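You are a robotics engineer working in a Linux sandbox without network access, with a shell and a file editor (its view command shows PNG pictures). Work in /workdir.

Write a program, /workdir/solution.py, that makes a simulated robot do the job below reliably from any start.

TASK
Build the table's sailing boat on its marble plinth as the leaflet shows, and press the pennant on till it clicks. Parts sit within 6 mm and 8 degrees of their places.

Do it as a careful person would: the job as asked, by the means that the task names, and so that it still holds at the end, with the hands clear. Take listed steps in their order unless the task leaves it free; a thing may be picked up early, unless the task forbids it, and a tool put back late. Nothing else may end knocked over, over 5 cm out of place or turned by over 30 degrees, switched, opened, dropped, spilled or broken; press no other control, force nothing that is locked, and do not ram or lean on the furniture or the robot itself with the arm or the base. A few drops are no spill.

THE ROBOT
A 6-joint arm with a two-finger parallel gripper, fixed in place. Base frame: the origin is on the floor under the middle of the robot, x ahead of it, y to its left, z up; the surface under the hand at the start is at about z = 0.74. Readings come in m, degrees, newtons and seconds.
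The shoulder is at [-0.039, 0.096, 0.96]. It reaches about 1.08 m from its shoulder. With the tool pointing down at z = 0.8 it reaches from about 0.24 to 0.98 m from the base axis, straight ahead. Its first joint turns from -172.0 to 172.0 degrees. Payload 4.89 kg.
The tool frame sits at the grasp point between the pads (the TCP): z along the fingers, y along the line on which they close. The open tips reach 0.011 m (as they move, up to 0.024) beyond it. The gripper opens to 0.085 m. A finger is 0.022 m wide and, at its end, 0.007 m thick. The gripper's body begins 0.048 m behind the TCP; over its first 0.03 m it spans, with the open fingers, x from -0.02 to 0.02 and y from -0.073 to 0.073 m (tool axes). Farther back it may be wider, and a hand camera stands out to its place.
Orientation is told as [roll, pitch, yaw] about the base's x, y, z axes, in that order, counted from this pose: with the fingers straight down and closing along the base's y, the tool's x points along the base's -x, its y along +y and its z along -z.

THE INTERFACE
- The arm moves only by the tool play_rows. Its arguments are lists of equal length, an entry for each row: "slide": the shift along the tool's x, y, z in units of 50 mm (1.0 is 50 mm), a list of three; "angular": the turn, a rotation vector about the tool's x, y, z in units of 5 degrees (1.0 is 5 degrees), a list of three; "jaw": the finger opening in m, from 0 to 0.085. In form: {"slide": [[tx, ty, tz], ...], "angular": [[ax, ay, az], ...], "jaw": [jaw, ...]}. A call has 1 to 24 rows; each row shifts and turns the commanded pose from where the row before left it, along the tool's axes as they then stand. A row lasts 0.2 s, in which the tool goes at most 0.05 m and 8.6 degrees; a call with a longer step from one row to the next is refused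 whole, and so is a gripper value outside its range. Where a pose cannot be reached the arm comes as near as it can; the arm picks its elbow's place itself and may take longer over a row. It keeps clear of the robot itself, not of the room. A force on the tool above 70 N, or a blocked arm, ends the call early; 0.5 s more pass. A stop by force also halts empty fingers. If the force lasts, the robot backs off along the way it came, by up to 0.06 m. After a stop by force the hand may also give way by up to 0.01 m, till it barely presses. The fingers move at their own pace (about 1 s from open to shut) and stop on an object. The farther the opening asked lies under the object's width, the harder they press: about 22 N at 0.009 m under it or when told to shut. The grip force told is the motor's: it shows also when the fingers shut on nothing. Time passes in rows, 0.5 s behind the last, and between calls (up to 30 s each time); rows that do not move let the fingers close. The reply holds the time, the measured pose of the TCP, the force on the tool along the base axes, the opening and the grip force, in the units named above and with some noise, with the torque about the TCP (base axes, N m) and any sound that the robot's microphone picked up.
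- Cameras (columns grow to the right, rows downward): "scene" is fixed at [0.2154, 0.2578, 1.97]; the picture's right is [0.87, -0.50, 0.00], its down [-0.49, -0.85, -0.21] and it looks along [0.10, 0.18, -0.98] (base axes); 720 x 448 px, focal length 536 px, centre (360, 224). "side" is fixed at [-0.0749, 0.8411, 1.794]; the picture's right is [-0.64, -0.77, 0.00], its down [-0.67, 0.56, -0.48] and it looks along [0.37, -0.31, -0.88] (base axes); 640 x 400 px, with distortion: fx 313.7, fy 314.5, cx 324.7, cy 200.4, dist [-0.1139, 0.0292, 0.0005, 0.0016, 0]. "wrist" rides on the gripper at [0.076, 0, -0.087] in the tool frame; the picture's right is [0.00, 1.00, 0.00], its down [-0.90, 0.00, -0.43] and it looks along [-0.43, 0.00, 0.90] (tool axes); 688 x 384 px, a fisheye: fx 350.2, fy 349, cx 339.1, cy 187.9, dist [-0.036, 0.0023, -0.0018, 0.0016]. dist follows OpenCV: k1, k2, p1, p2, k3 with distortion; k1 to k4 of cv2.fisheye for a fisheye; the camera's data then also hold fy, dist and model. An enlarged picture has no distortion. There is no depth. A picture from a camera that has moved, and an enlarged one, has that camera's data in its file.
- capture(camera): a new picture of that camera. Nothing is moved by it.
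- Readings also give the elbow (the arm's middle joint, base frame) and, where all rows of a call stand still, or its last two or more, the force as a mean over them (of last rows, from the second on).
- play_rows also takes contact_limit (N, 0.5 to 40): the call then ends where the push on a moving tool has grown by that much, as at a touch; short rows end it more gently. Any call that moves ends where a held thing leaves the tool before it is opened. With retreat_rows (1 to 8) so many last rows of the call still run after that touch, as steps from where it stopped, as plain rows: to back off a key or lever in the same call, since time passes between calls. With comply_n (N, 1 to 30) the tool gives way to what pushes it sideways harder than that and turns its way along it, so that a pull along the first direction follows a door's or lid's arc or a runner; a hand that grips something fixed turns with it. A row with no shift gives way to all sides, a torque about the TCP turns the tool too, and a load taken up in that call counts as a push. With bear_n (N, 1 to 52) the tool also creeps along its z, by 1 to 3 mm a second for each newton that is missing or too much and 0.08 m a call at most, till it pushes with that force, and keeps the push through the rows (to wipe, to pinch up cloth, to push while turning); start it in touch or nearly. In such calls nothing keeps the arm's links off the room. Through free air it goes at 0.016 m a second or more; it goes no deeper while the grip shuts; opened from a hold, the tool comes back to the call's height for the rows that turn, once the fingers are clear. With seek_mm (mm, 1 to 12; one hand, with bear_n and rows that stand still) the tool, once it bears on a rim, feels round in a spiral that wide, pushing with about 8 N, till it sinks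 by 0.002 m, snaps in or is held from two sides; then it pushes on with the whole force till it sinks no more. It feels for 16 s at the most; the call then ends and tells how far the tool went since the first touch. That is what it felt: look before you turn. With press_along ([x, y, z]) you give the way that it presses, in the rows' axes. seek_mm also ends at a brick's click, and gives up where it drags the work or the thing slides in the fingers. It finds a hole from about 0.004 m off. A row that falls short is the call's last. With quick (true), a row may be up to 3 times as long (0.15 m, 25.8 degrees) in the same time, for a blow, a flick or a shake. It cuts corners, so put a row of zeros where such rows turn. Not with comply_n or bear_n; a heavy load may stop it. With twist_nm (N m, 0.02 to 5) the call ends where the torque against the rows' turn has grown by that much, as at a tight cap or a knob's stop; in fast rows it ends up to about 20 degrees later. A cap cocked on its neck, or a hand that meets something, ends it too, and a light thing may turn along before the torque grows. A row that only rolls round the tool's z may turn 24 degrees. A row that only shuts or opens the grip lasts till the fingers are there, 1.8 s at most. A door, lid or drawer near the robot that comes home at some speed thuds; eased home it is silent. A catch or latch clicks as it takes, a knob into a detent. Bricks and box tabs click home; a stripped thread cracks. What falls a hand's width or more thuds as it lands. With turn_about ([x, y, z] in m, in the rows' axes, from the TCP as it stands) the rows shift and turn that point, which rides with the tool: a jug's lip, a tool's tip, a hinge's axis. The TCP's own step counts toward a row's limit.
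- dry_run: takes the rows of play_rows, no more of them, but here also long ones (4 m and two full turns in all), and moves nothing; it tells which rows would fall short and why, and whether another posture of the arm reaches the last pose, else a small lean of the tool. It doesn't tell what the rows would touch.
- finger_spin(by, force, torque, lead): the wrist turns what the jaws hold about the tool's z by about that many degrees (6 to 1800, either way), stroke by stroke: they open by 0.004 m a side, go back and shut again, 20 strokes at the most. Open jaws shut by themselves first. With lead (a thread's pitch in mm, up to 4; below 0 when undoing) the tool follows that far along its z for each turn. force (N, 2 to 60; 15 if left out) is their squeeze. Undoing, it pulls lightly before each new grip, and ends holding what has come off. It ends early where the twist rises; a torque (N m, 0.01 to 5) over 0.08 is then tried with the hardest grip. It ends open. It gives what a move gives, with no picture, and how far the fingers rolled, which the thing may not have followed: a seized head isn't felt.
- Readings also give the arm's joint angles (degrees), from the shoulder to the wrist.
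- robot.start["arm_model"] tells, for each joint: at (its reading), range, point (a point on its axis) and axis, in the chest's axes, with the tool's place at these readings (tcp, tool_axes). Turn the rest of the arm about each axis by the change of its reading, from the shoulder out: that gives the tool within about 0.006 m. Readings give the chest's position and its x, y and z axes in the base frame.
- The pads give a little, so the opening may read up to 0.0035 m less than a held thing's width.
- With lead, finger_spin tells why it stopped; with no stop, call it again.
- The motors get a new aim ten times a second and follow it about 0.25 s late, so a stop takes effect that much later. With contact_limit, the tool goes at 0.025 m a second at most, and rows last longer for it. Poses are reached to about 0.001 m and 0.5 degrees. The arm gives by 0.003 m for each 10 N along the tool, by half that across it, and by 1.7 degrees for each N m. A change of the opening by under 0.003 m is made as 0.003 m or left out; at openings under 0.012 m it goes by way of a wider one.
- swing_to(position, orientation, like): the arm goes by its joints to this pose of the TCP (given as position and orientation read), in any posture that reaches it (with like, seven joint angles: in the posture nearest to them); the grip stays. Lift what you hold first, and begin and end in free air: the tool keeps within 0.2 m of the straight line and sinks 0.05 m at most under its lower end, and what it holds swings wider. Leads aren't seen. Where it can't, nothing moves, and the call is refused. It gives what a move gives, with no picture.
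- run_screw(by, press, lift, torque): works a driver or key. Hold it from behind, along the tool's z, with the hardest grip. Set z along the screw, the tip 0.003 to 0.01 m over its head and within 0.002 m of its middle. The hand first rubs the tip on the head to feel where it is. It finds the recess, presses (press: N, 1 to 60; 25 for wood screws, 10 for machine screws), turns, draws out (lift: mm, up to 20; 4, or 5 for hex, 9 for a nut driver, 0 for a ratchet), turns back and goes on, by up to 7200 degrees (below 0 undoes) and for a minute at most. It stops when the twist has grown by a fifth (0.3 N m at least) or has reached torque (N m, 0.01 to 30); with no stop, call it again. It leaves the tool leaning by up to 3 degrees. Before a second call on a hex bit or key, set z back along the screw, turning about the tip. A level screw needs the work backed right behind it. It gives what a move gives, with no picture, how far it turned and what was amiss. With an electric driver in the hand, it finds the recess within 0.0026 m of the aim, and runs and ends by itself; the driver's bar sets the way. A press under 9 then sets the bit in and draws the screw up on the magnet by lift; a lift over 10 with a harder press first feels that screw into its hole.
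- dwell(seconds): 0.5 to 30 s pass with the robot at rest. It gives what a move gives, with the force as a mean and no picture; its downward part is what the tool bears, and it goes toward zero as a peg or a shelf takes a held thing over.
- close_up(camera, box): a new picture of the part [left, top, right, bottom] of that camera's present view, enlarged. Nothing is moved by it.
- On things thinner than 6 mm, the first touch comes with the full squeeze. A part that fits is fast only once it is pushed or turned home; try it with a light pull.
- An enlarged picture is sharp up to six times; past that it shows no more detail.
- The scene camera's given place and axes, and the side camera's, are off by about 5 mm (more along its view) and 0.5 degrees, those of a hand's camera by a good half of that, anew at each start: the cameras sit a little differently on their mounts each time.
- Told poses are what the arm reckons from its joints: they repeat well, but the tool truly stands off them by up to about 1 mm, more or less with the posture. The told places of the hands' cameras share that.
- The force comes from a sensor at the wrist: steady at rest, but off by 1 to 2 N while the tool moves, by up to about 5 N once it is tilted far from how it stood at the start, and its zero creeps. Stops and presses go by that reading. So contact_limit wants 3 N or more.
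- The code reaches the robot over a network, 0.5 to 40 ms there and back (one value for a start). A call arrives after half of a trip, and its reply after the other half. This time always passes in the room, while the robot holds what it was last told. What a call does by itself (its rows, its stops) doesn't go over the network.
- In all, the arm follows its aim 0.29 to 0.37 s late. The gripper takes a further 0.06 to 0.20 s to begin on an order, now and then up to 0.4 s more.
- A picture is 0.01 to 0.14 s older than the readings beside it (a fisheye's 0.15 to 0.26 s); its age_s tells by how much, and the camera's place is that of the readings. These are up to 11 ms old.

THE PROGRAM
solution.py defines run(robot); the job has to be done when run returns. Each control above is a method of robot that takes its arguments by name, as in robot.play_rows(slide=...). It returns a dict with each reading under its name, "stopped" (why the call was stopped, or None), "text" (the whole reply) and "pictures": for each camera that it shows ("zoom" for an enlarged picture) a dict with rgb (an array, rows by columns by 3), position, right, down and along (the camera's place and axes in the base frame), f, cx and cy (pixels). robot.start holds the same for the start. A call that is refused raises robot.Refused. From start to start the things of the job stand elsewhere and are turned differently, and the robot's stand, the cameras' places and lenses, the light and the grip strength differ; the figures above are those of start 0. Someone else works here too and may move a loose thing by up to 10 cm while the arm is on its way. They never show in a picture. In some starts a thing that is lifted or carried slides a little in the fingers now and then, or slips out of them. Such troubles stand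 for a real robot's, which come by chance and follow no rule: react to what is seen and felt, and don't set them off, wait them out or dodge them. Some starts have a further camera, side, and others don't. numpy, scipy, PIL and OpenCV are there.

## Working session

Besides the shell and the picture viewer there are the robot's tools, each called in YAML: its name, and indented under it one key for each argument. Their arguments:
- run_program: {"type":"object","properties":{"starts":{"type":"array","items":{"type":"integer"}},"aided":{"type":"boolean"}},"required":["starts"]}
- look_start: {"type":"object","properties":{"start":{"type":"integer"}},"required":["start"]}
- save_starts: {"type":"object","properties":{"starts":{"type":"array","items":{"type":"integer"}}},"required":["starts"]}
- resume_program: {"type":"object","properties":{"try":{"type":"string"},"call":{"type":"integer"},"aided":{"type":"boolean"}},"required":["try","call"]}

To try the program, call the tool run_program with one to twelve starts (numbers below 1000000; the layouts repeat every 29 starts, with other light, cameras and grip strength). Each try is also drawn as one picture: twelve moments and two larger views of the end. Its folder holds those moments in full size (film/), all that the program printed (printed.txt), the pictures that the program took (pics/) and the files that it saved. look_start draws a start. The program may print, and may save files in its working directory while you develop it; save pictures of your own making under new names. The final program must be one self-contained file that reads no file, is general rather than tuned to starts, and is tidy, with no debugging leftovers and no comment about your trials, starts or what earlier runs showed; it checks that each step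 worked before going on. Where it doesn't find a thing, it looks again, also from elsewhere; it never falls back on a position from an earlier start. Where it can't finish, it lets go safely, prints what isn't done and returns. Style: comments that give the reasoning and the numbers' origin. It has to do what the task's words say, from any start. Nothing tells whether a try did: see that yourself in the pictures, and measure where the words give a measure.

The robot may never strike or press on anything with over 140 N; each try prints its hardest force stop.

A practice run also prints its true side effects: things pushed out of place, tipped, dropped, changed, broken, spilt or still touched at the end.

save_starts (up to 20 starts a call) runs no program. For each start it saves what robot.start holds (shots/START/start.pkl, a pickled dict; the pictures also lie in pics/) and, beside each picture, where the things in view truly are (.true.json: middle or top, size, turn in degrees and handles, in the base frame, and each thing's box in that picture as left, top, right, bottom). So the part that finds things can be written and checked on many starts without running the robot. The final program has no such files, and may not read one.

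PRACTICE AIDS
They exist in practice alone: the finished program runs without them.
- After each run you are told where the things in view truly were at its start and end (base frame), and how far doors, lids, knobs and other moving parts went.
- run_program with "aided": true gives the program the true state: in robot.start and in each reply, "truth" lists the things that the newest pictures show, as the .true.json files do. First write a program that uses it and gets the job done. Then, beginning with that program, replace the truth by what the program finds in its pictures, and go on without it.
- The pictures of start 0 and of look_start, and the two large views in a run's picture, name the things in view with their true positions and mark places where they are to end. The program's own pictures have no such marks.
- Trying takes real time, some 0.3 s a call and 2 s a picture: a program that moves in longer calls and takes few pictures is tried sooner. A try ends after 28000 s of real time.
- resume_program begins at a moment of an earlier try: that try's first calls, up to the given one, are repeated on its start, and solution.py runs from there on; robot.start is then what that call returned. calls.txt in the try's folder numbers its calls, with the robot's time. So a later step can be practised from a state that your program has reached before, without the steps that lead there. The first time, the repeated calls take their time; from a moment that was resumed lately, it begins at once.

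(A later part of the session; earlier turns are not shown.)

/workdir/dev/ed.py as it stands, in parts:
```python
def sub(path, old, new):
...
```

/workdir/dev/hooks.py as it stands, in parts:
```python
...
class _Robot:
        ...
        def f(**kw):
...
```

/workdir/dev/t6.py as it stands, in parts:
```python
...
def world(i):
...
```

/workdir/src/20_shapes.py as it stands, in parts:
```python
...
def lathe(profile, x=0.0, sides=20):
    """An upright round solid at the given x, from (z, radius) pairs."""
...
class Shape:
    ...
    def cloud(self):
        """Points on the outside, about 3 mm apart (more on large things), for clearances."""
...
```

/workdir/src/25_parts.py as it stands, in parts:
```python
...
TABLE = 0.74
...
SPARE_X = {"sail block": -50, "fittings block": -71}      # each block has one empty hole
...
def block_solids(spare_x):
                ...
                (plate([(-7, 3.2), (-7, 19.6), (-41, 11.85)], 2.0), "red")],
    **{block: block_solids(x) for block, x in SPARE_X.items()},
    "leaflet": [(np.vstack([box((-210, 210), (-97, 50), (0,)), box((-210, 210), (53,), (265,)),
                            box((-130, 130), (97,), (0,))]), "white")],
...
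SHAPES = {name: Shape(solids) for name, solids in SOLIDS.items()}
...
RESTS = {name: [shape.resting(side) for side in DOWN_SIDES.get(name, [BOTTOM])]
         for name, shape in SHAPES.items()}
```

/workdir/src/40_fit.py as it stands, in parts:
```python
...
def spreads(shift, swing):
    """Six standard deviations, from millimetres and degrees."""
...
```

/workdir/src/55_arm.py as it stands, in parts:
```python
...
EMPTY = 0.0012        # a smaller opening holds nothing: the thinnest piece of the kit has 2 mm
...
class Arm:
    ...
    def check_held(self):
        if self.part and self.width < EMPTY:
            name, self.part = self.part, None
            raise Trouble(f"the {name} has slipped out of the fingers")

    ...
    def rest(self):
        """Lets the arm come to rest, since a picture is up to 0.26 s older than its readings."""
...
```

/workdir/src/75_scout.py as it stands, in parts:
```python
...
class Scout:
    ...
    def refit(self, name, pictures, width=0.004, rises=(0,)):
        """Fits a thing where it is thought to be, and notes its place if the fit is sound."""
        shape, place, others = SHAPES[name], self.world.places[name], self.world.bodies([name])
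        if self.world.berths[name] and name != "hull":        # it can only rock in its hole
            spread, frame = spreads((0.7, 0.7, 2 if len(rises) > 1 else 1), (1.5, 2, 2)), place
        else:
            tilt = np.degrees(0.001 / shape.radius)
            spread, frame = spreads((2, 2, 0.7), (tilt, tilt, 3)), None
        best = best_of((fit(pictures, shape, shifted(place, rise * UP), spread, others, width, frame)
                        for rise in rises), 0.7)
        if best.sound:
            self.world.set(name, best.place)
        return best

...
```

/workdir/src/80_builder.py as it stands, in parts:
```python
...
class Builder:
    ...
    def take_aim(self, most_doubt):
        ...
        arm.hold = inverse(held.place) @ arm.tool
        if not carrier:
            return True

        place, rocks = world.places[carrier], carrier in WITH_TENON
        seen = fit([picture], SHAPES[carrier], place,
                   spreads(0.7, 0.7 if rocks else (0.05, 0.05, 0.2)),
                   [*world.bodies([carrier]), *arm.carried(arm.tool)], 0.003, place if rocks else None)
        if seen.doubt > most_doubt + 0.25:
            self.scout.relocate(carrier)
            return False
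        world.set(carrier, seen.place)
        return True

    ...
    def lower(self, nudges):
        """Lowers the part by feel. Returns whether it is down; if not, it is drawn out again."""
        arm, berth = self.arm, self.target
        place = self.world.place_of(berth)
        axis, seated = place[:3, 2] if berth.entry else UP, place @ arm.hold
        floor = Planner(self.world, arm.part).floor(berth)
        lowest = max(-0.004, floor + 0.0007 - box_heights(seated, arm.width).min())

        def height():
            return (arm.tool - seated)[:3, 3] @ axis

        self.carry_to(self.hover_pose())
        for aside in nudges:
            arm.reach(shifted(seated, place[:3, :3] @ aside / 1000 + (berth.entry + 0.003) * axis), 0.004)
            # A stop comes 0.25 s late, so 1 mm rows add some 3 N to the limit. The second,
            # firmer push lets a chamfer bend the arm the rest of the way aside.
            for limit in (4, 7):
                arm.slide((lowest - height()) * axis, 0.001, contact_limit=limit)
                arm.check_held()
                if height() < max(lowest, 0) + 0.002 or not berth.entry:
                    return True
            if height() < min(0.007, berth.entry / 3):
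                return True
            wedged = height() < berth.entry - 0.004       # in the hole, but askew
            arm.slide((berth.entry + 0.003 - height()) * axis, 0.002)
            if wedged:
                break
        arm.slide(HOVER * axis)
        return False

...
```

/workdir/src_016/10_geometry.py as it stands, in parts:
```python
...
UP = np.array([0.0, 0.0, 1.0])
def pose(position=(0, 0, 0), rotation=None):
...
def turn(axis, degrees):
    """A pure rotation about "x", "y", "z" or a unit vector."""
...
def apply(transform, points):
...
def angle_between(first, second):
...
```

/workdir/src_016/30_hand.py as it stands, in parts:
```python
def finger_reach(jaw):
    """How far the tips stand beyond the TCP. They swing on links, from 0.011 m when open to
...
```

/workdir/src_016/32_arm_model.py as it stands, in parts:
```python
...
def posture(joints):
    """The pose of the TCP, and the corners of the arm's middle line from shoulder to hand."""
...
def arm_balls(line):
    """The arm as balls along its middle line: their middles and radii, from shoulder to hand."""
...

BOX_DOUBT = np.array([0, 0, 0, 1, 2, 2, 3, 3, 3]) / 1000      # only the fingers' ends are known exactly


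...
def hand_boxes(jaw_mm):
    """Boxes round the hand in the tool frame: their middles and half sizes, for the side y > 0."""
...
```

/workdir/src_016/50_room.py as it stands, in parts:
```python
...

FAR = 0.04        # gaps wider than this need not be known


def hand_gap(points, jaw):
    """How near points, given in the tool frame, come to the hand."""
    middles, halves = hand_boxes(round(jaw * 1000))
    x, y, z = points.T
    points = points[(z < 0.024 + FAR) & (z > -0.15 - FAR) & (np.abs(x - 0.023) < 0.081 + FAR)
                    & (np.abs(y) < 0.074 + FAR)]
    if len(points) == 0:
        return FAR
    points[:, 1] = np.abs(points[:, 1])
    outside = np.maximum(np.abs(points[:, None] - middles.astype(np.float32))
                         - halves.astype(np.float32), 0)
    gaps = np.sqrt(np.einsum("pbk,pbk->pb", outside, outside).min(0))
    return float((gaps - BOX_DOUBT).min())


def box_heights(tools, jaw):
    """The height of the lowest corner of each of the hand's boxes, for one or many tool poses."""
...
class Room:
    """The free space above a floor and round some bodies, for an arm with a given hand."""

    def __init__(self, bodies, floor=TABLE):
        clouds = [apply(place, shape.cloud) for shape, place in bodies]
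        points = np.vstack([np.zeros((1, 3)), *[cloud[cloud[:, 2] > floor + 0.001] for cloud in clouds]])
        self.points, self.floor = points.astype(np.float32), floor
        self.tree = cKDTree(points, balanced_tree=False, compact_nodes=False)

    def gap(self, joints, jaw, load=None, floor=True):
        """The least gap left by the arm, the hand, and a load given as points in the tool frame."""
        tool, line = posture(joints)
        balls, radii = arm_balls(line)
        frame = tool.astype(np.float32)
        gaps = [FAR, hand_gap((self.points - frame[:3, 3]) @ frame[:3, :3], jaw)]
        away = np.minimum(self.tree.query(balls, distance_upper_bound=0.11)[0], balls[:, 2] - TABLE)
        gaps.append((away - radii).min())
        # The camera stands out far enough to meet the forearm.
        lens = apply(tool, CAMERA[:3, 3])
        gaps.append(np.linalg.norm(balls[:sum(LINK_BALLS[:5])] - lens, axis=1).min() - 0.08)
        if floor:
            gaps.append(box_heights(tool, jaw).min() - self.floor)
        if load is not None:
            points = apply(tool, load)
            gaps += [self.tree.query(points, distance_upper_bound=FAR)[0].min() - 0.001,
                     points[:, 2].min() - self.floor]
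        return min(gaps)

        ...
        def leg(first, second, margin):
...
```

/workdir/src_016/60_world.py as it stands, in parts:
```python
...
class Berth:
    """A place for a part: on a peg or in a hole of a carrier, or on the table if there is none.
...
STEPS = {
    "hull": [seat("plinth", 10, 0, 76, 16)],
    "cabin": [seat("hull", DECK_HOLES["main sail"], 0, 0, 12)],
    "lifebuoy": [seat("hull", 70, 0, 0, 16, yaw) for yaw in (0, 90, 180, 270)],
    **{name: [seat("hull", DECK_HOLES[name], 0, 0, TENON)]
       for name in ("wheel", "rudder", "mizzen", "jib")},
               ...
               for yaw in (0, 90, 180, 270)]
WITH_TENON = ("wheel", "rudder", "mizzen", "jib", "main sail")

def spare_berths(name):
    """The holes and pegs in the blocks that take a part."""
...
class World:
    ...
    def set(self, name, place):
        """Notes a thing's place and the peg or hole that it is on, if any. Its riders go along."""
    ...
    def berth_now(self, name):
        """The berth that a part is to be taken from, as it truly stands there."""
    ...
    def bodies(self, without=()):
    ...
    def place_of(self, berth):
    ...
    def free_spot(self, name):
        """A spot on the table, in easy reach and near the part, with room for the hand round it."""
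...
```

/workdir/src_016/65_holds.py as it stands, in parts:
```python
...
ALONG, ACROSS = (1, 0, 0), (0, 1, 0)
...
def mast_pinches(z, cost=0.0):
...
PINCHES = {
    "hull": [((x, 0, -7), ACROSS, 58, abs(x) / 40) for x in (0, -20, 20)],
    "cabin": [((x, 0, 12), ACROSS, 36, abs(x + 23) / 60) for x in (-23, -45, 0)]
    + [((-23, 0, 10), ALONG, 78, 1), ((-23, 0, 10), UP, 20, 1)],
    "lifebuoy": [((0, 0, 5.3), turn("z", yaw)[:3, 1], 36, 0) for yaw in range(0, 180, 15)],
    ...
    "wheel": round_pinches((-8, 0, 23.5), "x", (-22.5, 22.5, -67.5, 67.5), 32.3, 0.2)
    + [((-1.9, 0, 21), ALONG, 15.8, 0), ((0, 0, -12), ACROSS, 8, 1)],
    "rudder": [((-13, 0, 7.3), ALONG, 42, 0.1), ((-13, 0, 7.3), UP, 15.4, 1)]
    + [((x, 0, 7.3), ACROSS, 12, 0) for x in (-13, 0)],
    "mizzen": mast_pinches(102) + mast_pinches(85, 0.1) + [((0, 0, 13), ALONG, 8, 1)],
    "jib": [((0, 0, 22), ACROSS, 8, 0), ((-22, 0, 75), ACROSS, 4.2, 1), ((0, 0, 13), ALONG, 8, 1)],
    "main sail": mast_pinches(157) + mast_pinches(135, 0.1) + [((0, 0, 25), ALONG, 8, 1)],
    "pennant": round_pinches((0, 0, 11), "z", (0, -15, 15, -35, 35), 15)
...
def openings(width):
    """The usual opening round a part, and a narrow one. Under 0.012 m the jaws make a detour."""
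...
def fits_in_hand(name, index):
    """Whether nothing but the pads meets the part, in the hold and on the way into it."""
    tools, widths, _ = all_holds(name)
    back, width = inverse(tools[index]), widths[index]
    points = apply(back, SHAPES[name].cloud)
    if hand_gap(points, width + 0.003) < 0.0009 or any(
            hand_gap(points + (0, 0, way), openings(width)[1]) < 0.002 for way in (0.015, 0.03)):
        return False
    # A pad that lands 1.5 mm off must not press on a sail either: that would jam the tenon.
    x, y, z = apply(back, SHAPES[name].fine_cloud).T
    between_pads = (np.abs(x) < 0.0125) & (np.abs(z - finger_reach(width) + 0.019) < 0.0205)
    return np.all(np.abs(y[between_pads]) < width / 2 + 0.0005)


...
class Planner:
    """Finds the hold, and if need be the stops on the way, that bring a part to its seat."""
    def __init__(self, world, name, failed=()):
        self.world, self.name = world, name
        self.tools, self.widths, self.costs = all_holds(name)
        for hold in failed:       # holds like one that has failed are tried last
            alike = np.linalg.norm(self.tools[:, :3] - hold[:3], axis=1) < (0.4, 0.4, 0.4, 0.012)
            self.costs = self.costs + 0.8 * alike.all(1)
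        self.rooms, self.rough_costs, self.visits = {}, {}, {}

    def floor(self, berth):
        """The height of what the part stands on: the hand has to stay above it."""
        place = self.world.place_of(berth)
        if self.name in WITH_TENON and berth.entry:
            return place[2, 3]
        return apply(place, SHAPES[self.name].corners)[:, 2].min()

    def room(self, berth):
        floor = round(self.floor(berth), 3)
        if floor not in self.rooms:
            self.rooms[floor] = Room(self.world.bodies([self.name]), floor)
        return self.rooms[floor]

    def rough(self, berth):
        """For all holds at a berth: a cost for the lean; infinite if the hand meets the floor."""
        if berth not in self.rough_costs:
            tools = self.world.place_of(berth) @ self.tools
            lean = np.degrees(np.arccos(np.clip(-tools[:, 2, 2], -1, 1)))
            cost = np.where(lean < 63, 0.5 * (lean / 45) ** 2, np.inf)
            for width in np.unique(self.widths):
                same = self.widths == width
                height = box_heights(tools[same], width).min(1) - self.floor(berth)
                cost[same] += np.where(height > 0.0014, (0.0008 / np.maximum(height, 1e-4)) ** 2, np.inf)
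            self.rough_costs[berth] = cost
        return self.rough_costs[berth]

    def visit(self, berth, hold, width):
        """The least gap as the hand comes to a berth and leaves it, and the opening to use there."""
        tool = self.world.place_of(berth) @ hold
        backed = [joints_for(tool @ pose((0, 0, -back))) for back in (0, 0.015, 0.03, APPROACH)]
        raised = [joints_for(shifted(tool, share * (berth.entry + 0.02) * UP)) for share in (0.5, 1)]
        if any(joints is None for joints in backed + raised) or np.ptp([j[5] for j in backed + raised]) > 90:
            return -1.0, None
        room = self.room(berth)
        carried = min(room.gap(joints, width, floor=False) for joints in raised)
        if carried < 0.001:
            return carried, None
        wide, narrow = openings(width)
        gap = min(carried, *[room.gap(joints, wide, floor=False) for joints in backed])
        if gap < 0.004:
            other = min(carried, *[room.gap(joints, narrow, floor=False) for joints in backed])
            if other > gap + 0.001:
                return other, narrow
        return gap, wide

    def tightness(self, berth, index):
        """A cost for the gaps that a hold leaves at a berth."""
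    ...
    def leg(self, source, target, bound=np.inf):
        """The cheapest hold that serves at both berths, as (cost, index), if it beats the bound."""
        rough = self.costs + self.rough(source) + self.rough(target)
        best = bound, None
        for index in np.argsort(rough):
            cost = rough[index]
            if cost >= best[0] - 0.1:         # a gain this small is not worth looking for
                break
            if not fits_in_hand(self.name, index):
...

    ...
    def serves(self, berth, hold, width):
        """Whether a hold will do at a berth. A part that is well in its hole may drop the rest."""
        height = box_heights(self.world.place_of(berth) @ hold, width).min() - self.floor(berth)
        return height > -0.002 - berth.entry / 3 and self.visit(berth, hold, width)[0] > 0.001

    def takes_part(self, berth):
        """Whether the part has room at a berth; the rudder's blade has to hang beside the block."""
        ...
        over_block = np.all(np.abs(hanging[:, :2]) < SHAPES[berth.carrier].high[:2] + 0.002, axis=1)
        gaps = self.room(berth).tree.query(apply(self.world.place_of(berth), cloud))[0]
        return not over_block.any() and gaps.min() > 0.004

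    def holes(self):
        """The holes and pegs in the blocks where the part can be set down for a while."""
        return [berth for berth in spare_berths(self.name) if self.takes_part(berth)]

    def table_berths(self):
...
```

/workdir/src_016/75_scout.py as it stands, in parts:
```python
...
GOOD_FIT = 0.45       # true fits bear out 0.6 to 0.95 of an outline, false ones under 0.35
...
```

View /workdir/v/a.png

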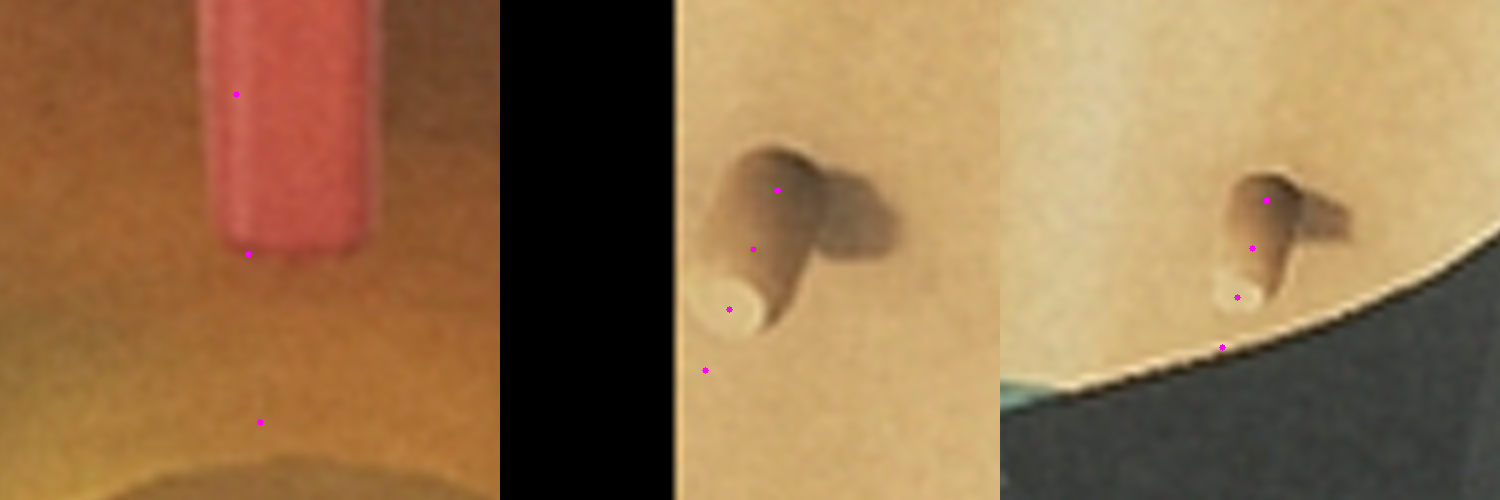

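```bash
cd /workdir/dev; cat > /tmp/e.py <<'E'
from ed import sub
sub('25_parts.py','''    **{block: block_solids(x) for block, x in SPARE_X.items()},
''','''    "sail block": block_solids(SPARE_X["sail block"]),
    "fittings block": block_solids(SPARE_X["fittings block"])
    + [(lathe([(30, 3), (38.5, 3), (40, 2.1)], 60) - (0, 35, 0), "pine")],      # the pennant's pin
''')
sub('55_arm.py','''        if self.part and self.width < EMPTY:
''','''        if self.part and (self.width < EMPTY or "left the tool" in self.reply["text"]):
''')
sub('60_world.py','''WITH_TENON = (''','''# A pennant that lies flat cannot be pinched at its flag's tip; with the flag on its pin, it can.
PENNANT_PROPS = [Berth("fittings block", pose((0.06, -0.035, 0.041)) @ turn("z", yaw) @ turn("y", 9)
                       @ turn("x", roll) @ pose((0.022, 0, -0.0116)))
                 for yaw in (90, 135, 180) for roll in (-90, 90)]
WITH_TENON = (''')
sub('65_holds.py','''    "hull": [((x, 0, -7), ACROSS, 58, abs(x) / 40) for x in (0, -20, 20)],
''','''    "hull": [((x, 0, -7), ACROSS, 58, abs(x) / 40) for x in (0, -20, 20)]
    + [((-28, 0, 6), ALONG, 8, 2), ((-10, 0, -23), UP, 46, 1)],
''')
sub('65_holds.py','''    + [((-1.9, 0, 21), ALONG, 15.8, 0), ((0, 0, -12), ACROSS, 8, 1)],
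''','''    + [((-1.9, 0, 21), ALONG, 15.8, 0), ((0, 0, -12), ACROSS, 8, 1), ((-4, 0, 9.2), UP, 62.5, 2)]
    + [((1.5, 0, z), ACROSS, 12, 0.5) for z in (6, 22)],
''')
sub('65_holds.py','''    "mizzen": mast_pinches(102) + mast_pinches(85, 0.1) + [((0, 0, 13), ALONG, 8, 1)],
    "jib": [((0, 0, 22), ACROSS, 8, 0), ((-22, 0, 75), ACROSS, 4.2, 1), ((0, 0, 13), ALONG, 8, 1)],
''','''    "mizzen": mast_pinches(102) + mast_pinches(85, 0.1) + [((0, 0, z), ALONG, 8, 1) for z in (7, 13)],
    "jib": [((0, 0, 22), ACROSS, 8, 0), ((-22, 0, 75), ACROSS, 4.2, 1)]
    + [((0, 0, z), ALONG, 8, 1) for z in (6, 11)],
''')
sub('65_holds.py','''    between_pads = (np.abs(x) < 0.0125) & (np.abs(z - finger_reach(width) + 0.019) < 0.0205)
    return np.all(np.abs(y[between_pads]) < width / 2 + 0.0005)
''','''    at_pads = (np.abs(x) < 0.0125) & (np.abs(z - finger_reach(width) + 0.019) < 0.0205)
    return not np.any(np.abs(np.abs(y[at_pads]) - width / 2 - 0.01) < 0.0095)
''')
sub('65_holds.py','''    def rough(self, berth):
        """For all holds at a berth: a cost for the lean; infinite if the hand meets the floor."""
        if berth not in self.rough_costs:
            tools = self.world.place_of(berth) @ self.tools
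            lean = np.degrees(np.arccos(np.clip(-tools[:, 2, 2], -1, 1)))
            cost = np.where(lean < 63, 0.5 * (lean / 45) ** 2, np.inf)
            for width in np.unique(self.widths):
                same = self.widths == width
                height = box_heights(tools[same], width).min(1) - self.floor(berth)
                cost[same] += np.where(height > 0.0014, (0.0008 / np.maximum(height, 1e-4)) ** 2, np.inf)
            self.rough_costs[berth] = cost
        return self.rough_costs[berth]
''','''    def drop(self, berth):
        """How far short of its seat a part may be let go: once a tenon is well in, it slides on."""
        return 0.008 if self.name in WITH_TENON and berth.entry else 0.0

    def rough(self, berth, drop=0.0):
        """For all holds at a berth: a cost for the lean; infinite if the hand meets the floor."""
        if (berth, drop) not in self.rough_costs:
            tools = self.world.place_of(berth) @ self.tools
            lean = np.degrees(np.arccos(np.clip(-tools[:, 2, 2], -1, 1)))
            height = np.zeros(len(tools))
            for width in np.unique(self.widths):
                same = self.widths == width
                height[same] = box_heights(tools[same], width).min(1) - self.floor(berth)
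            cost = 0.5 * (lean / 45) ** 2 + (lean > 63) + np.where(
                height > 0.0014, (0.0008 / np.maximum(height, 1e-4)) ** 2, 1.5 - height / 0.005)
            self.rough_costs[berth, drop] = np.where((lean < 82) & (height > 0.0014 - drop), cost, np.inf)
        return self.rough_costs[berth, drop]
''')
sub('65_holds.py','''self.rough(source) + self.rough(target)''','''self.rough(source) + self.rough(target, self.drop(target))''')
sub('65_holds.py','''        """Whether a hold will do at a berth. A part that is well in its hole may drop the rest."""
        height = box_heights(self.world.place_of(berth) @ hold, width).min() - self.floor(berth)
        return height > -0.002 - berth.entry / 3 and self.visit(berth, hold, width)[0] > 0.001
''','''        """Whether a hold will do at a berth; a part may fall 2 mm."""
        height = box_heights(self.world.place_of(berth) @ hold, width).min() - self.floor(berth)
        return height > -0.002 - self.drop(berth) and self.visit(berth, hold, width)[0] > 0.001
''')
sub('65_holds.py','''        """The holes and pegs in the blocks where the part can be set down for a while."""
        return [berth for berth in spare_berths(self.name) if self.takes_part(berth)]
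''','''        """The places on the blocks where the part can be set down for a while."""
        return ([berth for berth in spare_berths(self.name) if self.takes_part(berth)]
                + (PENNANT_PROPS if self.name == "pennant" else []))
''')
sub('75_scout.py','''            spread, frame = spreads((0.7, 0.7, 2 if len(rises) > 1 else 1), (1.5, 2, 2)), place
''','''            swing = np.degrees(0.002 / min(shape.radius, 0.06))
            spread, frame = spreads((1, 1, 2 if len(rises) > 1 else 1), swing), place
''')
sub('75_scout.py','''                        for rise in rises), 0.7)''','''                        for rise in rises), 0.45)''')
sub('80_builder.py','''        if seen.doubt > most_doubt + 0.25:''','''        if seen.support < GOOD_FIT and seen.doubt > most_doubt + 0.25:''')
E
python /tmp/e.py 2>&1 || PYTHONPATH=. python /tmp/e.py; (timeout 550 python t7.py 2 hull wheel pennant > /tmp/o1 2>&1 & timeout 550 python t7.py 2 mizzen jib "main sail" > /tmp/o2 2>&1; wait); cat /tmp/o1 /tmp/o2
```

```text
Traceback (most recent call last):
  File "/tmp/e.py", line 1, in <module>
    from ed import sub
ModuleNotFoundError: No module named 'ed'
hull 0 [-0. -0. -1.] ['plinth w58 [0, 0]'] 1.2s
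hull 0 [-0. -0. -1.] ['plinth w58 [0, 0]'] 0.0s
hull 1 [ 0.02  0.91 -0.41] ['plinth w8 [36, 30]'] 0.2s
hull 1 [ 0.02  0.91 -0.41] ['plinth w8 [36, 30]'] 0.1s
hull 2 [ 0.02 -0.91 -0.41] ['plinth w8 [36, 30]'] 0.2s
hull 2 [ 0.02 -0.91 -0.41] ['plinth w8 [36, 30]'] 0.1s
hull 3 [ 0.03  1.   -0.07] ['plinth w8 [56, 30]'] 0.1s
hull 3 [ 0.03  1.   -0.07] ['None w8 [6, 80]', 'plinth w58 [0, 0]'] 0.4s
hull 4 [ 0.03 -1.   -0.07] ['None w8 [6, 80]', 'plinth w58 [0, 0]'] 0.3s
hull 4 [ 0.03 -1.   -0.07] ['None w8 [56, 30]', 'plinth w58 [0, 0]'] 0.2s
wheel 0 [ 1. -0. -0.] ['hull w32 [50, 45]'] 0.2s
wheel 0 [ 1. -0. -0.] ['None w32 [0, 0]', 'hull w32 [50, 45]'] 3.6s
wheel 1 [-0.99 -0.   -0.17] ['sail block w12 [50, 30]', 'hull w32 [23, 22]'] 1.7s
wheel 1 [-0.99 -0.   -0.17] ['sail block w12 [30, 50]', 'hull w32 [23, 23]'] 2.9s
wheel 2 [ 0.66  0.75 -0.  ] ['None w62 [39, 10]', 'hull w32 [50, 45]'] 2.8s
wheel 2 [ 0.66  0.75 -0.  ] ['None w62 [39, 10]', 'hull w32 [50, 45]'] 2.9s
wheel 3 [ 0.66 -0.75 -0.  ] ['None w62 [39, 10]', 'hull w32 [50, 45]'] 2.8s
wheel 3 [ 0.66 -0.75 -0.  ] ['None w62 [29, 20]', 'hull w32 [50, 45]'] 2.8s
wheel 4 [ 0.14  0.96 -0.25] ['hull w16 [56, 20]'] 0.1s
wheel 4 [ 0.14  0.96 -0.25] ['hull w16 [27, 50]'] 0.1s
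wheel 5 [ 0.14 -0.96 -0.25] ['hull w16 [27, 50]'] 0.1s
wheel 5 [ 0.14 -0.96 -0.25] ['sail block w16 [27, 50]', 'hull w32 [23, 22]'] 3.0s
pennant 0 [-0. -0. -1.] ['main sail w15 [0, 0]'] 0.1s
pennant 0 [-0. -0. -1.] ['main sail w15 [0, 0]'] 0.0s
pennant 1 [-0. -0.  1.] ['FAIL'] 0.1s
pennant 1 [-0. -0.  1.] ['FAIL'] 0.1s
pennant 2 [-0.16  0.99 -0.  ] ['FAIL'] 0.1s
pennant 2 [-0.16  0.99 -0.  ] ['FAIL'] 0.1s
pennant 3 [-0.16 -0.99 -0.  ] ['FAIL'] 0.1s
pennant 3 [-0.16 -0.99 -0.  ] ['FAIL'] 0.1s
mizzen 0 [-0.04  1.   -0.  ] ['FAIL'] 1.0s
mizzen 0 [-0.04  1.   -0.  ] ['FAIL'] 0.6s
mizzen 1 [-0.04 -1.   -0.  ] ['FAIL'] 0.6s
mizzen 1 [-0.04 -1.   -0.  ] ['FAIL'] 0.6s
jib 0 [-0.03  1.   -0.  ] ['FAIL'] 0.6s
jib 0 [-0.03  1.   -0.  ] ['FAIL'] 0.3s
jib 1 [-0.03 -1.   -0.  ] ['FAIL'] 0.3s
jib 1 [-0.03 -1.   -0.  ] ['FAIL'] 0.3s
main sail 0 [-0.03  1.    0.  ] ['sail block w8 [30, 60]', 'hull w11 [0, 0]'] 0.7s
main sail 0 [-0.03  1.    0.  ] ['sail block w8 [30, 60]', 'hull w11 [0, 0]'] 0.2s
main sail 1 [-0.03 -1.    0.  ] ['sail block w8 [30, 60]', 'hull w11 [0, 0]'] 0.2s
main sail 1 [-0.03 -1.    0.  ] ['sail block w8 [30, 60]', 'hull w11 [0, 0]'] 0.2s
```

```bash
cd /workdir/dev; cat > t8.py <<'E'
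from t6 import *
name=sys.argv[1]; k=int(sys.argv[2])
w=world(2)
for n in STEPS:
    if n==name: break
    w.set(n,w.place_of(STEPS[n][0]))
spot=w.free_spot(name); w.set(name,pose(spot)@turn('z',30)@RESTS[name][k])
P=Planner(w,name); src=w.berth_now(name)
r=P.rough(src); ok=np.flatnonzero(np.isfinite(r)); print('src finite',len(ok),np.unique(P.widths[ok],return_counts=True))
fit_=[i for i in ok if fits_in_hand(name,i)]; print('fits',len(fit_))
for i in fit_[:40]:
    h=P.tools[i]; print(P.widths[i],h[:3,3]*1000,h[:3,2],'lean',round(angle_between((src.offset@h)[:3,2],-UP)),round(r[i],2),P.tightness(src,i))
for b in P.holes()+STEPS[name]:
    rr=P.rough(b,P.drop(b)); f=[i for i in fit_ if np.isfinite(rr[i])]
    print(b.carrier,b.offset[:3,3],len(f),[round(P.visit(b,P.tools[i],P.widths[i])[0]*1000,1) for i in f[:10]], P.leg(b,STEPS[name][0]))
E
python t8.py mizzen 0; python t8.py pennant 2
```

```text
src finite 44 (array([0.008]), array([44]))
fits 22
0.008 [  0.   -23.05   7.94] [-0.     0.94  -0.342] lean 20 0.31 0.0078125
0.008 [  0.   -23.05   7.94] [-0.     0.94  -0.342] lean 20 0.31 0.0078125
0.008 [  0.    -22.342   6.878] [-0.     0.985 -0.174] lean 10 0.22 0.0078125
0.008 [  0.    -22.863   3.923] [-0.     0.985 -0.174] lean 10 0.14 0.0078125
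0.008 [  0.    -22.342   6.878] [-0.     0.985 -0.174] lean 10 0.22 0.0078125
0.008 [  0.    -22.863   3.923] [-0.     0.985 -0.174] lean 10 0.14 0.0078125
0.008 [  0.    -21.981   7.   ] [-0.  1. -0.] lean 2 0.07 0.0078125
0.008 [  0.    -21.981   3.   ] [-0.  1. -0.] lean 2 0.07 0.0078125
0.008 [  0.    -21.981   0.   ] [-0.  1. -0.] lean 2 0.07 0.0078125
0.008 [  0.    -21.981   7.   ] [-0.  1. -0.] lean 2 0.07 0.0078125
0.008 [  0.    -21.981   3.   ] [-0.  1. -0.] lean 2 0.07 0.0078125
0.008 [  0.    -21.981   0.   ] [-0.  1. -0.] lean 2 0.07 0.0078125
0.008 [  0.   -23.05  13.94] [-0.     0.94  -0.342] lean 20 0.31 0.0078125
0.008 [  0.   -23.05  13.94] [-0.     0.94  -0.342] lean 20 0.31 0.0078125
0.008 [  0.    -22.342  12.878] [-0.     0.985 -0.174] lean 10 0.22 0.0078125
0.008 [  0.    -22.863   9.923] [-0.     0.985 -0.174] lean 10 0.14 0.0078125
0.008 [  0.    -22.342  12.878] [-0.     0.985 -0.174] lean 10 0.22 0.0078125
0.008 [  0.    -22.863   9.923] [-0.     0.985 -0.174] lean 10 0.14 0.0078125
0.008 [  0.    -21.981   9.   ] [-0.  1. -0.] lean 2 0.07 0.0078125
0.008 [  0.    -21.981   6.   ] [-0.  1. -0.] lean 2 0.07 0.0078125
0.008 [  0.    -21.981   9.   ] [-0.  1. -0.] lean 2 0.07 0.0078125
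0.008 [  0.    -21.981   6.   ] [-0.  1. -0.] lean 2 0.07 0.0078125
sail block [ 0.06  -0.035  0.03 ] 0 [] (np.float64(0.6079006514836899), np.int64(2758))
sail block [-0.05  -0.035  0.03 ] 0 [] (np.float64(0.28850684343573196), np.int64(928))
sail block [-0.05  -0.035  0.03 ] 0 [] (np.float64(0.28850684343573196), np.int64(928))
sail block [-0.05  -0.035  0.03 ] 0 [] (np.float64(0.28850684343573196), np.int64(928))
sail block [-0.05  -0.035  0.03 ] 0 [] (np.float64(0.28850684343573196), np.int64(928))
fittings block [-0.071 -0.035  0.03 ] 0 [] (np.float64(0.3038317390272215), np.int64(928))
fittings block [-0.071 -0.035  0.03 ] 0 [] (np.float64(0.28850684343573196), np.int64(928))
fittings block [-0.071 -0.035  0.03 ] 0 [] (np.float64(0.3038317390272215), np.int64(928))
fittings block [-0.071 -0.035  0.03 ] 0 [] (np.float64(0.28850684343573196), np.int64(928))
hull [-0.1  0.   0. ] 0 [] (np.float64(0.28850684344016997), np.int64(928))
src finite 96 (array([0.022]), array([96]))
fits 96
0.022 [-12.148 -19.331  11.   ] [ 0.766  0.643 -0.   ] lean 59 0.93 inf
0.022 [-10.616 -18.045  11.   ] [ 0.766  0.643 -0.   ] lean 59 1.03 inf
0.022 [ -8.606 -21.147  11.   ] [ 0.643  0.766 -0.   ] lean 49 0.66 inf
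0.022 [ -7.321 -19.615  11.   ] [ 0.643  0.766 -0.   ] lean 49 0.8 inf
0.022 [ -7.402 -20.82   11.   ] [ 0.5    0.866 -0.   ] lean 39 0.68 0.0078125
0.022 [ -4.803 -22.32   11.   ] [ 0.5    0.866 -0.   ] lean 39 0.43 0.0078125
0.022 [ -3.803 -20.588  11.   ] [ 0.5    0.866 -0.   ] lean 39 0.58 0.0078125
0.022 [ -7.402 -20.82   11.   ] [ 0.5    0.866 -0.   ] lean 39 0.68 0.0078125
0.022 [ -4.803 -22.32   11.   ] [ 0.5    0.866 -0.   ] lean 39 0.43 0.0078125
0.022 [ -3.803 -20.588  11.   ] [ 0.5    0.866 -0.   ] lean 39 0.58 0.0078125
0.022 [ -3.674 -21.789  11.   ] [ 0.342  0.94  -0.   ] lean 29 0.33 0.0078125
0.022 [ -0.855 -22.815  11.   ] [ 0.342  0.94  -0.   ] lean 29 0.25 0.0078125
0.022 [ -0.171 -20.936  11.   ] [ 0.342  0.94  -0.   ] lean 29 0.37 0.0078125
0.022 [ -3.674 -21.789  11.   ] [ 0.342  0.94  -0.   ] lean 29 0.33 0.0078125
0.022 [ -0.855 -22.815  11.   ] [ 0.342  0.94  -0.   ] lean 29 0.25 0.0078125
0.022 [ -0.171 -20.936  11.   ] [ 0.342  0.94  -0.   ] lean 29 0.37 0.0078125
0.022 [ -3.774 -21.401  11.   ] [ 0.174  0.985 -0.   ] lean 19 0.26 0.0078125
0.022 [  0.166 -22.096  11.   ] [ 0.174  0.985 -0.   ] lean 19 0.15 0.0078125
0.022 [  3.12  -22.617  11.   ] [ 0.174  0.985 -0.   ] lean 19 0.12 0.0078125
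0.022 [  3.467 -20.647  11.   ] [ 0.174  0.985 -0.   ] lean 19 0.21 0.0078125
0.022 [ -3.774 -21.401  11.   ] [ 0.174  0.985 -0.   ] lean 19 0.26 0.0078125
0.022 [  0.166 -22.096  11.   ] [ 0.174  0.985 -0.   ] lean 19 0.15 0.0078125
0.022 [  3.12  -22.617  11.   ] [ 0.174  0.985 -0.   ] lean 19 0.12 0.0078125
0.022 [  3.467 -20.647  11.   ] [ 0.174  0.985 -0.   ] lean 19 0.21 0.0078125
0.022 [ -0.    -21.731  11.   ] [ 0.  1. -0.] lean 9 0.07 0.0078125
0.022 [ -0.    -19.731  11.   ] [ 0.  1. -0.] lean 9 0.23 0.0078125
0.022 [  4.    -21.731  11.   ] [ 0.  1. -0.] lean 9 0.05 0.0078125
0.022 [  4.    -19.731  11.   ] [ 0.  1. -0.] lean 9 0.13 0.0078125
0.022 [ -4.    -21.731  11.   ] [ 0.  1. -0.] lean 9 0.09 0.0078125
0.022 [  7.    -21.731  11.   ] [ 0.  1. -0.] lean 9 0.05 0.0078125
0.022 [  7.    -19.731  11.   ] [ 0.  1. -0.] lean 9 0.1 0.0078125
0.022 [ -7.    -21.731  11.   ] [ 0.  1. -0.] lean 9 0.11 0.0078125
0.022 [ -0.    -21.731  11.   ] [ 0.  1. -0.] lean 9 0.07 0.0078125
0.022 [ -0.    -19.731  11.   ] [ 0.  1. -0.] lean 9 0.23 0.0078125
0.022 [ -4.    -21.731  11.   ] [ 0.  1. -0.] lean 9 0.09 0.0078125
0.022 [  4.    -21.731  11.   ] [ 0.  1. -0.] lean 9 0.05 0.0078125
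0.022 [  4.    -19.731  11.   ] [ 0.  1. -0.] lean 9 0.13 0.0078125
0.022 [ -7.    -21.731  11.   ] [ 0.  1. -0.] lean 9 0.11 0.0078125
0.022 [  7.    -21.731  11.   ] [ 0.  1. -0.] lean 9 0.05 0.0078125
0.022 [  7.    -19.731  11.   ] [ 0.  1. -0.] lean 9 0.1 0.0078125
fittings block [ 0.072 -0.013  0.038] 60 [17.8, 17.8, 19.2, 19.2, 16.8, 19.3, 19.3, 16.8, 19.3, 19.3] (inf, None)
fittings block [ 0.048 -0.013  0.038] 0 [] (inf, None)
fittings block [ 0.053 -0.011  0.038] 60 [17.5, 17.5, 18.9, 18.9, 16.7, 19.4, 19.4, 16.7, 19.4, 19.4] (inf, None)
fittings block [ 0.036 -0.028  0.038] 0 [] (inf, None)
fittings block [ 0.038 -0.023  0.038] 60 [18.4, 18.0, 19.7, 19.7, 17.2, 19.7, 19.7, 17.2, 19.7, 19.7] (inf, None)
fittings block [ 0.038 -0.047  0.038] 0 [] (inf, None)
main sail [0.    0.    0.165] 0 [] (np.float64(0.7233543923529875), np.int64(927))
```

```bash
cd /workdir/dev; cat > /tmp/e.py <<'E'
from ed import sub
sub('50_room.py','''FAR = 0.04        # gaps wider than this need not be known


def hand_gap(points, jaw):
    """How near points, given in the tool frame, come to the hand."""
    middles, halves = hand_boxes(round(jaw * 1000))
    x, y, z = points.T
    points = points[(z < 0.024 + FAR) & (z > -0.15 - FAR) & (np.abs(x - 0.023) < 0.081 + FAR)
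                    & (np.abs(y) < 0.074 + FAR)]
    if len(points) == 0:
        return FAR
    points[:, 1] = np.abs(points[:, 1])
    outside = np.maximum(np.abs(points[:, None] - middles.astype(np.float32))
                         - halves.astype(np.float32), 0)
    gaps = np.sqrt(np.einsum("pbk,pbk->pb", outside, outside).min(0))
    return float((gaps - BOX_DOUBT).min())
''','''FAR = 0.04        # gaps wider than this need not be known


def hand_gap(points, jaw, not_for_tips=None):
    """How near points, given in the tool frame, come to the hand."""
    middles, halves = (array.astype(np.float32) for array in hand_boxes(round(jaw * 1000)))
    x, y, z = points.T
    near = ((z < 0.024 + FAR) & (z > -0.15 - FAR) & (np.abs(x - 0.023) < 0.081 + FAR)
            & (np.abs(y) < 0.074 + FAR))
    points = points[near]
    points[:, 1] = np.abs(points[:, 1])
    outside = np.maximum(np.abs(points[:, None] - middles) - halves, 0)
    squares = np.einsum("pbk,pbk->pb", outside, outside)
    if not_for_tips is not None:
        squares[not_for_tips[near], :TIP_BOXES] = 1
    return float((np.sqrt(squares.min(0, initial=1)) - BOX_DOUBT).min())
''')
sub('50_room.py','''    """The free space above a floor and round some bodies, for an arm with a given hand."""

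    def __init__(self, bodies, floor=TABLE):
        clouds = [apply(place, shape.cloud) for shape, place in bodies]
        points = np.vstack([np.zeros((1, 3)), *[cloud[cloud[:, 2] > floor + 0.001] for cloud in clouds]])
        self.points, self.floor = points.astype(np.float32), floor
        self.tree = cKDTree(points, balanced_tree=False, compact_nodes=False)

    def gap(self, joints, jaw, load=None, floor=True):
        """The least gap left by the arm, the hand, and a load given as points in the tool frame."""
        tool, line = posture(joints)
        balls, radii = arm_balls(line)
        frame = tool.astype(np.float32)
        gaps = [FAR, hand_gap((self.points - frame[:3, 3]) @ frame[:3, :3], jaw)]
''','''    """The free space above a floor and round some bodies, for an arm with a given hand."""

    def __init__(self, bodies, floor=TABLE):
        points = np.vstack([np.zeros(3), *[apply(place, shape.cloud) for shape, place in bodies]])
        self.points, self.floor = points.astype(np.float32), floor
        self.tree = cKDTree(points, balanced_tree=False, compact_nodes=False)

    def gap(self, joints, jaw, load=None, support=None):
        """The least gap left by the arm, the hand, and a load given as points in the tool frame.

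        The fingertips have to come very near to what a part stands on. If the height of that
        support is given, it is for the caller to keep them above it.
        """
        tool, line = posture(joints)
        balls, radii = arm_balls(line)
        frame = tool.astype(np.float32)
        gaps = [FAR, hand_gap((self.points - frame[:3, 3]) @ frame[:3, :3], jaw,
                              support and self.points[:, 2] < support + 0.001)]
''')
sub('50_room.py','''        if floor:
            gaps.append(box_heights(tool, jaw).min() - self.floor)
''','''        gaps.append(box_heights(tool, jaw)[TIP_BOXES if support else 0:].min() - self.floor)
''')
sub('32_arm_model.py','''BOX_DOUBT = np.array([0, 0, 0, 1, 2, 2, 3, 3, 3]) / 1000      # only the fingers' ends are known exactly
''','''TIP_BOXES = 3         # the first boxes below make up the fingertip, which is known exactly
BOX_DOUBT = np.array([0, 0, 0, 1, 2, 2, 3, 3, 3]) / 1000
''')
sub('65_holds.py','''        self.rooms, self.rough_costs, self.visits = {}, {}, {}

    def floor(self, berth):
        """The height of what the part stands on: the hand has to stay above it."""
        place = self.world.place_of(berth)
        if self.name in WITH_TENON and berth.entry:
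            return place[2, 3]
        return apply(place, SHAPES[self.name].corners)[:, 2].min()

    def room(self, berth):
        floor = round(self.floor(berth), 3)
        if floor not in self.rooms:
            self.rooms[floor] = Room(self.world.bodies([self.name]), floor)
        return self.rooms[floor]
''','''        self.room = Room(world.bodies([name]))
        self.rough_costs, self.visits = {}, {}

    def support(self, berth):
        """The height of the flat that the part stands on; a masthead has none."""
        place = self.world.place_of(berth)
        if berth.carrier == "main sail":
            return TABLE
        if self.name in WITH_TENON and berth.entry:
            return place[2, 3]
        return apply(place, SHAPES[self.name].corners)[:, 2].min()

    def tip_height(self, berth, holds, width):
        """How far the fingertips stay above that flat, in one hold or in many."""
        heights = box_heights(self.world.place_of(berth) @ holds, width)
        return heights[..., :TIP_BOXES].min(-1) - self.support(berth)
''')
sub('65_holds.py','''        """For all holds at a berth: a cost for the lean; infinite if the hand meets the floor."""
        if (berth, drop) not in self.rough_costs:
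            tools = self.world.place_of(berth) @ self.tools
            lean = np.degrees(np.arccos(np.clip(-tools[:, 2, 2], -1, 1)))
            height = np.zeros(len(tools))
            for width in np.unique(self.widths):
                same = self.widths == width
                height[same] = box_heights(tools[same], width).min(1) - self.floor(berth)
''','''        """For all holds at a berth: a cost for the lean, and for the fingertips' want of room."""
        if (berth, drop) not in self.rough_costs:
            tools = self.world.place_of(berth) @ self.tools
            lean = np.degrees(np.arccos(np.clip(-tools[:, 2, 2], -1, 1)))
            height = np.zeros(len(tools))
            for width in np.unique(self.widths):
                same = self.widths == width
                height[same] = np.where(box_heights(tools[same], width).min(1) < TABLE - drop, -1,
                                        self.tip_height(berth, self.tools[same], width))
''')
sub('65_holds.py','''        room = self.room(berth)
        carried = min(room.gap(joints, width, floor=False) for joints in raised)
        if carried < 0.001:
            return carried, None
        wide, narrow = openings(width)
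        gap = min(carried, *[room.gap(joints, wide, floor=False) for joints in backed])
        if gap < 0.004:
            other = min(carried, *[room.gap(joints, narrow, floor=False) for joints in backed])
''','''        support = self.support(berth)

        def least(postures, jaw):
            return min(self.room.gap(joints, jaw, support=support) for joints in postures)

        carried = least(raised, width)
        if carried < 0.001:
            return carried, None
        wide, narrow = openings(width)
        gap = min(carried, least(backed, wide))
        if gap < 0.004:
            other = min(carried, least(backed, narrow))
''')
sub('65_holds.py','''        height = box_heights(self.world.place_of(berth) @ hold, width).min() - self.floor(berth)
        return height > -0.002 - self.drop(berth) and self.visit(berth, hold, width)[0] > 0.001
''','''        return (self.tip_height(berth, hold, width) > -0.002 - self.drop(berth)
                and self.visit(berth, hold, width)[0] > 0.001)
''')
sub('65_holds.py','''        gaps = self.room(berth).tree.query(apply(self.world.place_of(berth), cloud))[0]
''','''        gaps = self.room.tree.query(apply(self.world.place_of(berth), cloud[cloud[:, 2] > 0.006]))[0]
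''')
sub('80_builder.py','''        floor = Planner(self.world, arm.part).floor(berth)
        lowest = max(-0.004, floor + 0.0007 - box_heights(seated, arm.width).min())
''','''        spare = Planner(self.world, arm.part).tip_height(berth, arm.hold, arm.width)
        lowest = max(-0.004, 0.0007 - spare)
''')
E
PYTHONPATH=. python /tmp/e.py; (timeout 550 python t7.py 2 pennant rudder cabin wheel > /tmp/o1 2>&1 & timeout 550 python t7.py 2 mizzen jib "main sail" hull > /tmp/o2 2>&1; wait); cat /tmp/o1 /tmp/o2
```

```text
pennant 0 [-0. -0. -1.] ['main sail w15 [0, 0]'] 0.1s
pennant 0 [-0. -0. -1.] ['main sail w15 [0, 0]'] 0.0s
pennant 1 [-0. -0.  1.] ['FAIL'] 0.4s
pennant 1 [-0. -0.  1.] ['FAIL'] 0.4s
pennant 2 [-0.16  0.99 -0.  ] ['fittings block w22 [9, 9]', 'main sail w48 [22, 70]'] 0.6s
pennant 2 [-0.16  0.99 -0.  ] ['fittings block w22 [9, 9]', 'main sail w48 [22, 70]'] 0.6s
pennant 3 [-0.16 -0.99 -0.  ] ['FAIL'] 0.4s
pennant 3 [-0.16 -0.99 -0.  ] ['FAIL'] 0.4s
rudder 0 [-0.  1. -0.] ['None w42 [0, 0]', 'hull w42 [60, 30]'] 2.8s
rudder 0 [-0.  1. -0.] ['hull w42 [60, 30]'] 0.3s
rudder 1 [-0. -1. -0.] ['None w42 [40, 52]', 'hull w12 [14, 0]'] 1.2s
rudder 1 [-0. -1. -0.] ['None w42 [40, 52]', 'hull w12 [14, 0]'] 1.2s
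rudder 2 [ 0.25 -0.   -0.97] ['hull w12 [14, 0]'] 0.0s
rudder 2 [ 0.25 -0.   -0.97] ['hull w12 [14, 0]'] 0.0s
rudder 3 [-0. -0.  1.] ['None w12 [60, 40]', 'None w12 [20, 46]', 'hull w12 [14, 0]'] 4.9s
rudder 3 [-0. -0.  1.] ['None w12 [40, 60]', 'None w12 [20, 46]', 'hull w12 [14, 0]'] 4.9s
rudder 4 [ 0.98 -0.   -0.18] ['None w12 [40, 26]', 'hull w12 [14, 0]'] 0.8s
rudder 4 [ 0.98 -0.   -0.18] ['None w12 [20, 46]', 'hull w12 [14, 0]'] 2.3s
cabin 0 [-0. -0. -1.] ['hull w36 [0, 0]'] 0.1s
cabin 0 [-0. -0. -1.] ['hull w36 [0, 0]'] 0.0s
cabin 1 [-0. -0.  1.] ['None w78 [50, 40]', 'hull w78 [50, 40]'] 0.4s
cabin 1 [-0. -0.  1.] ['None w78 [50, 40]', 'hull w78 [50, 40]'] 0.3s
cabin 2 [-0.  1. -0.] ['hull w78 [40, 50]'] 0.0s
cabin 2 [-0.  1. -0.] ['hull w78 [30, 60]'] 0.0s
cabin 3 [-0. -1. -0.] ['None w78 [30, 60]', 'hull w36 [0, 0]'] 0.5s
cabin 3 [-0. -1. -0.] ['hull w78 [40, 50]'] 0.0s
wheel 0 [ 1. -0. -0.] ['hull w32 [50, 45]'] 2.4s
wheel 0 [ 1. -0. -0.] ['hull w32 [50, 45]'] 0.1s
wheel 1 [-0.99 -0.   -0.17] ['sail block w12 [50, 30]', 'hull w32 [23, 22]'] 3.3s
wheel 1 [-0.99 -0.   -0.17] ['sail block w12 [50, 30]', 'hull w32 [23, 22]'] 3.2s
wheel 2 [ 0.66  0.75 -0.  ] ['None w62 [39, 10]', 'hull w32 [50, 45]'] 5.0s
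wheel 2 [ 0.66  0.75 -0.  ] ['None w62 [29, 20]', 'hull w32 [50, 45]'] 4.7s
wheel 3 [ 0.66 -0.75 -0.  ] ['None w62 [29, 20]', 'hull w32 [50, 45]'] 4.5s
wheel 3 [ 0.66 -0.75 -0.  ] ['None w62 [39, 10]', 'hull w32 [50, 45]'] 4.7s
wheel 4 [ 0.14  0.96 -0.25] ['hull w16 [56, 20]'] 0.5s
wheel 4 [ 0.14  0.96 -0.25] ['hull w16 [56, 20]'] 0.5s
wheel 5 [ 0.14 -0.96 -0.25] ['fittings block w16 [27, 50]', 'hull w32 [23, 22]'] 5.0s
wheel 5 [ 0.14 -0.96 -0.25] ['hull w16 [27, 50]'] 0.2s
mizzen 0 [-0.04  1.   -0.  ] ['FAIL'] 1.4s
mizzen 0 [-0.04  1.   -0.  ] ['FAIL'] 1.0s
mizzen 1 [-0.04 -1.   -0.  ] ['FAIL'] 1.0s
mizzen 1 [-0.04 -1.   -0.  ] ['FAIL'] 1.0s
jib 0 [-0.03  1.   -0.  ] ['FAIL'] 0.9s
jib 0 [-0.03  1.   -0.  ] ['FAIL'] 0.5s
jib 1 [-0.03 -1.   -0.  ] ['FAIL'] 0.6s
jib 1 [-0.03 -1.   -0.  ] ['FAIL'] 0.6s
main sail 0 [-0.03  1.    0.  ] ['sail block w8 [30, 60]', 'hull w11 [0, 0]'] 0.9s
main sail 0 [-0.03  1.    0.  ] ['sail block w8 [30, 60]', 'hull w11 [0, 0]'] 0.4s
main sail 1 [-0.03 -1.    0.  ] ['sail block w8 [30, 60]', 'hull w11 [0, 0]'] 0.4s
main sail 1 [-0.03 -1.    0.  ] ['sail block w8 [30, 60]', 'hull w11 [0, 0]'] 0.4s
hull 0 [-0. -0. -1.] ['plinth w58 [0, 0]'] 1.1s
hull 0 [-0. -0. -1.] ['plinth w58 [0, 0]'] 0.0s
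hull 1 [ 0.02  0.91 -0.41] ['plinth w8 [36, 30]'] 0.2s
hull 1 [ 0.02  0.91 -0.41] ['plinth w8 [36, 30]'] 0.1s
hull 2 [ 0.02 -0.91 -0.41] ['plinth w8 [36, 30]'] 0.2s
hull 2 [ 0.02 -0.91 -0.41] ['plinth w8 [36, 30]'] 0.1s
hull 3 [ 0.03  1.   -0.07] ['plinth w8 [56, 30]'] 0.1s
hull 3 [ 0.03  1.   -0.07] ['plinth w8 [56, 30]'] 0.1s
hull 4 [ 0.03 -1.   -0.07] ['None w8 [56, 30]', 'plinth w58 [0, 0]'] 0.3s
hull 4 [ 0.03 -1.   -0.07] ['None w8 [56, 30]', 'plinth w58 [0, 0]'] 0.2s
```

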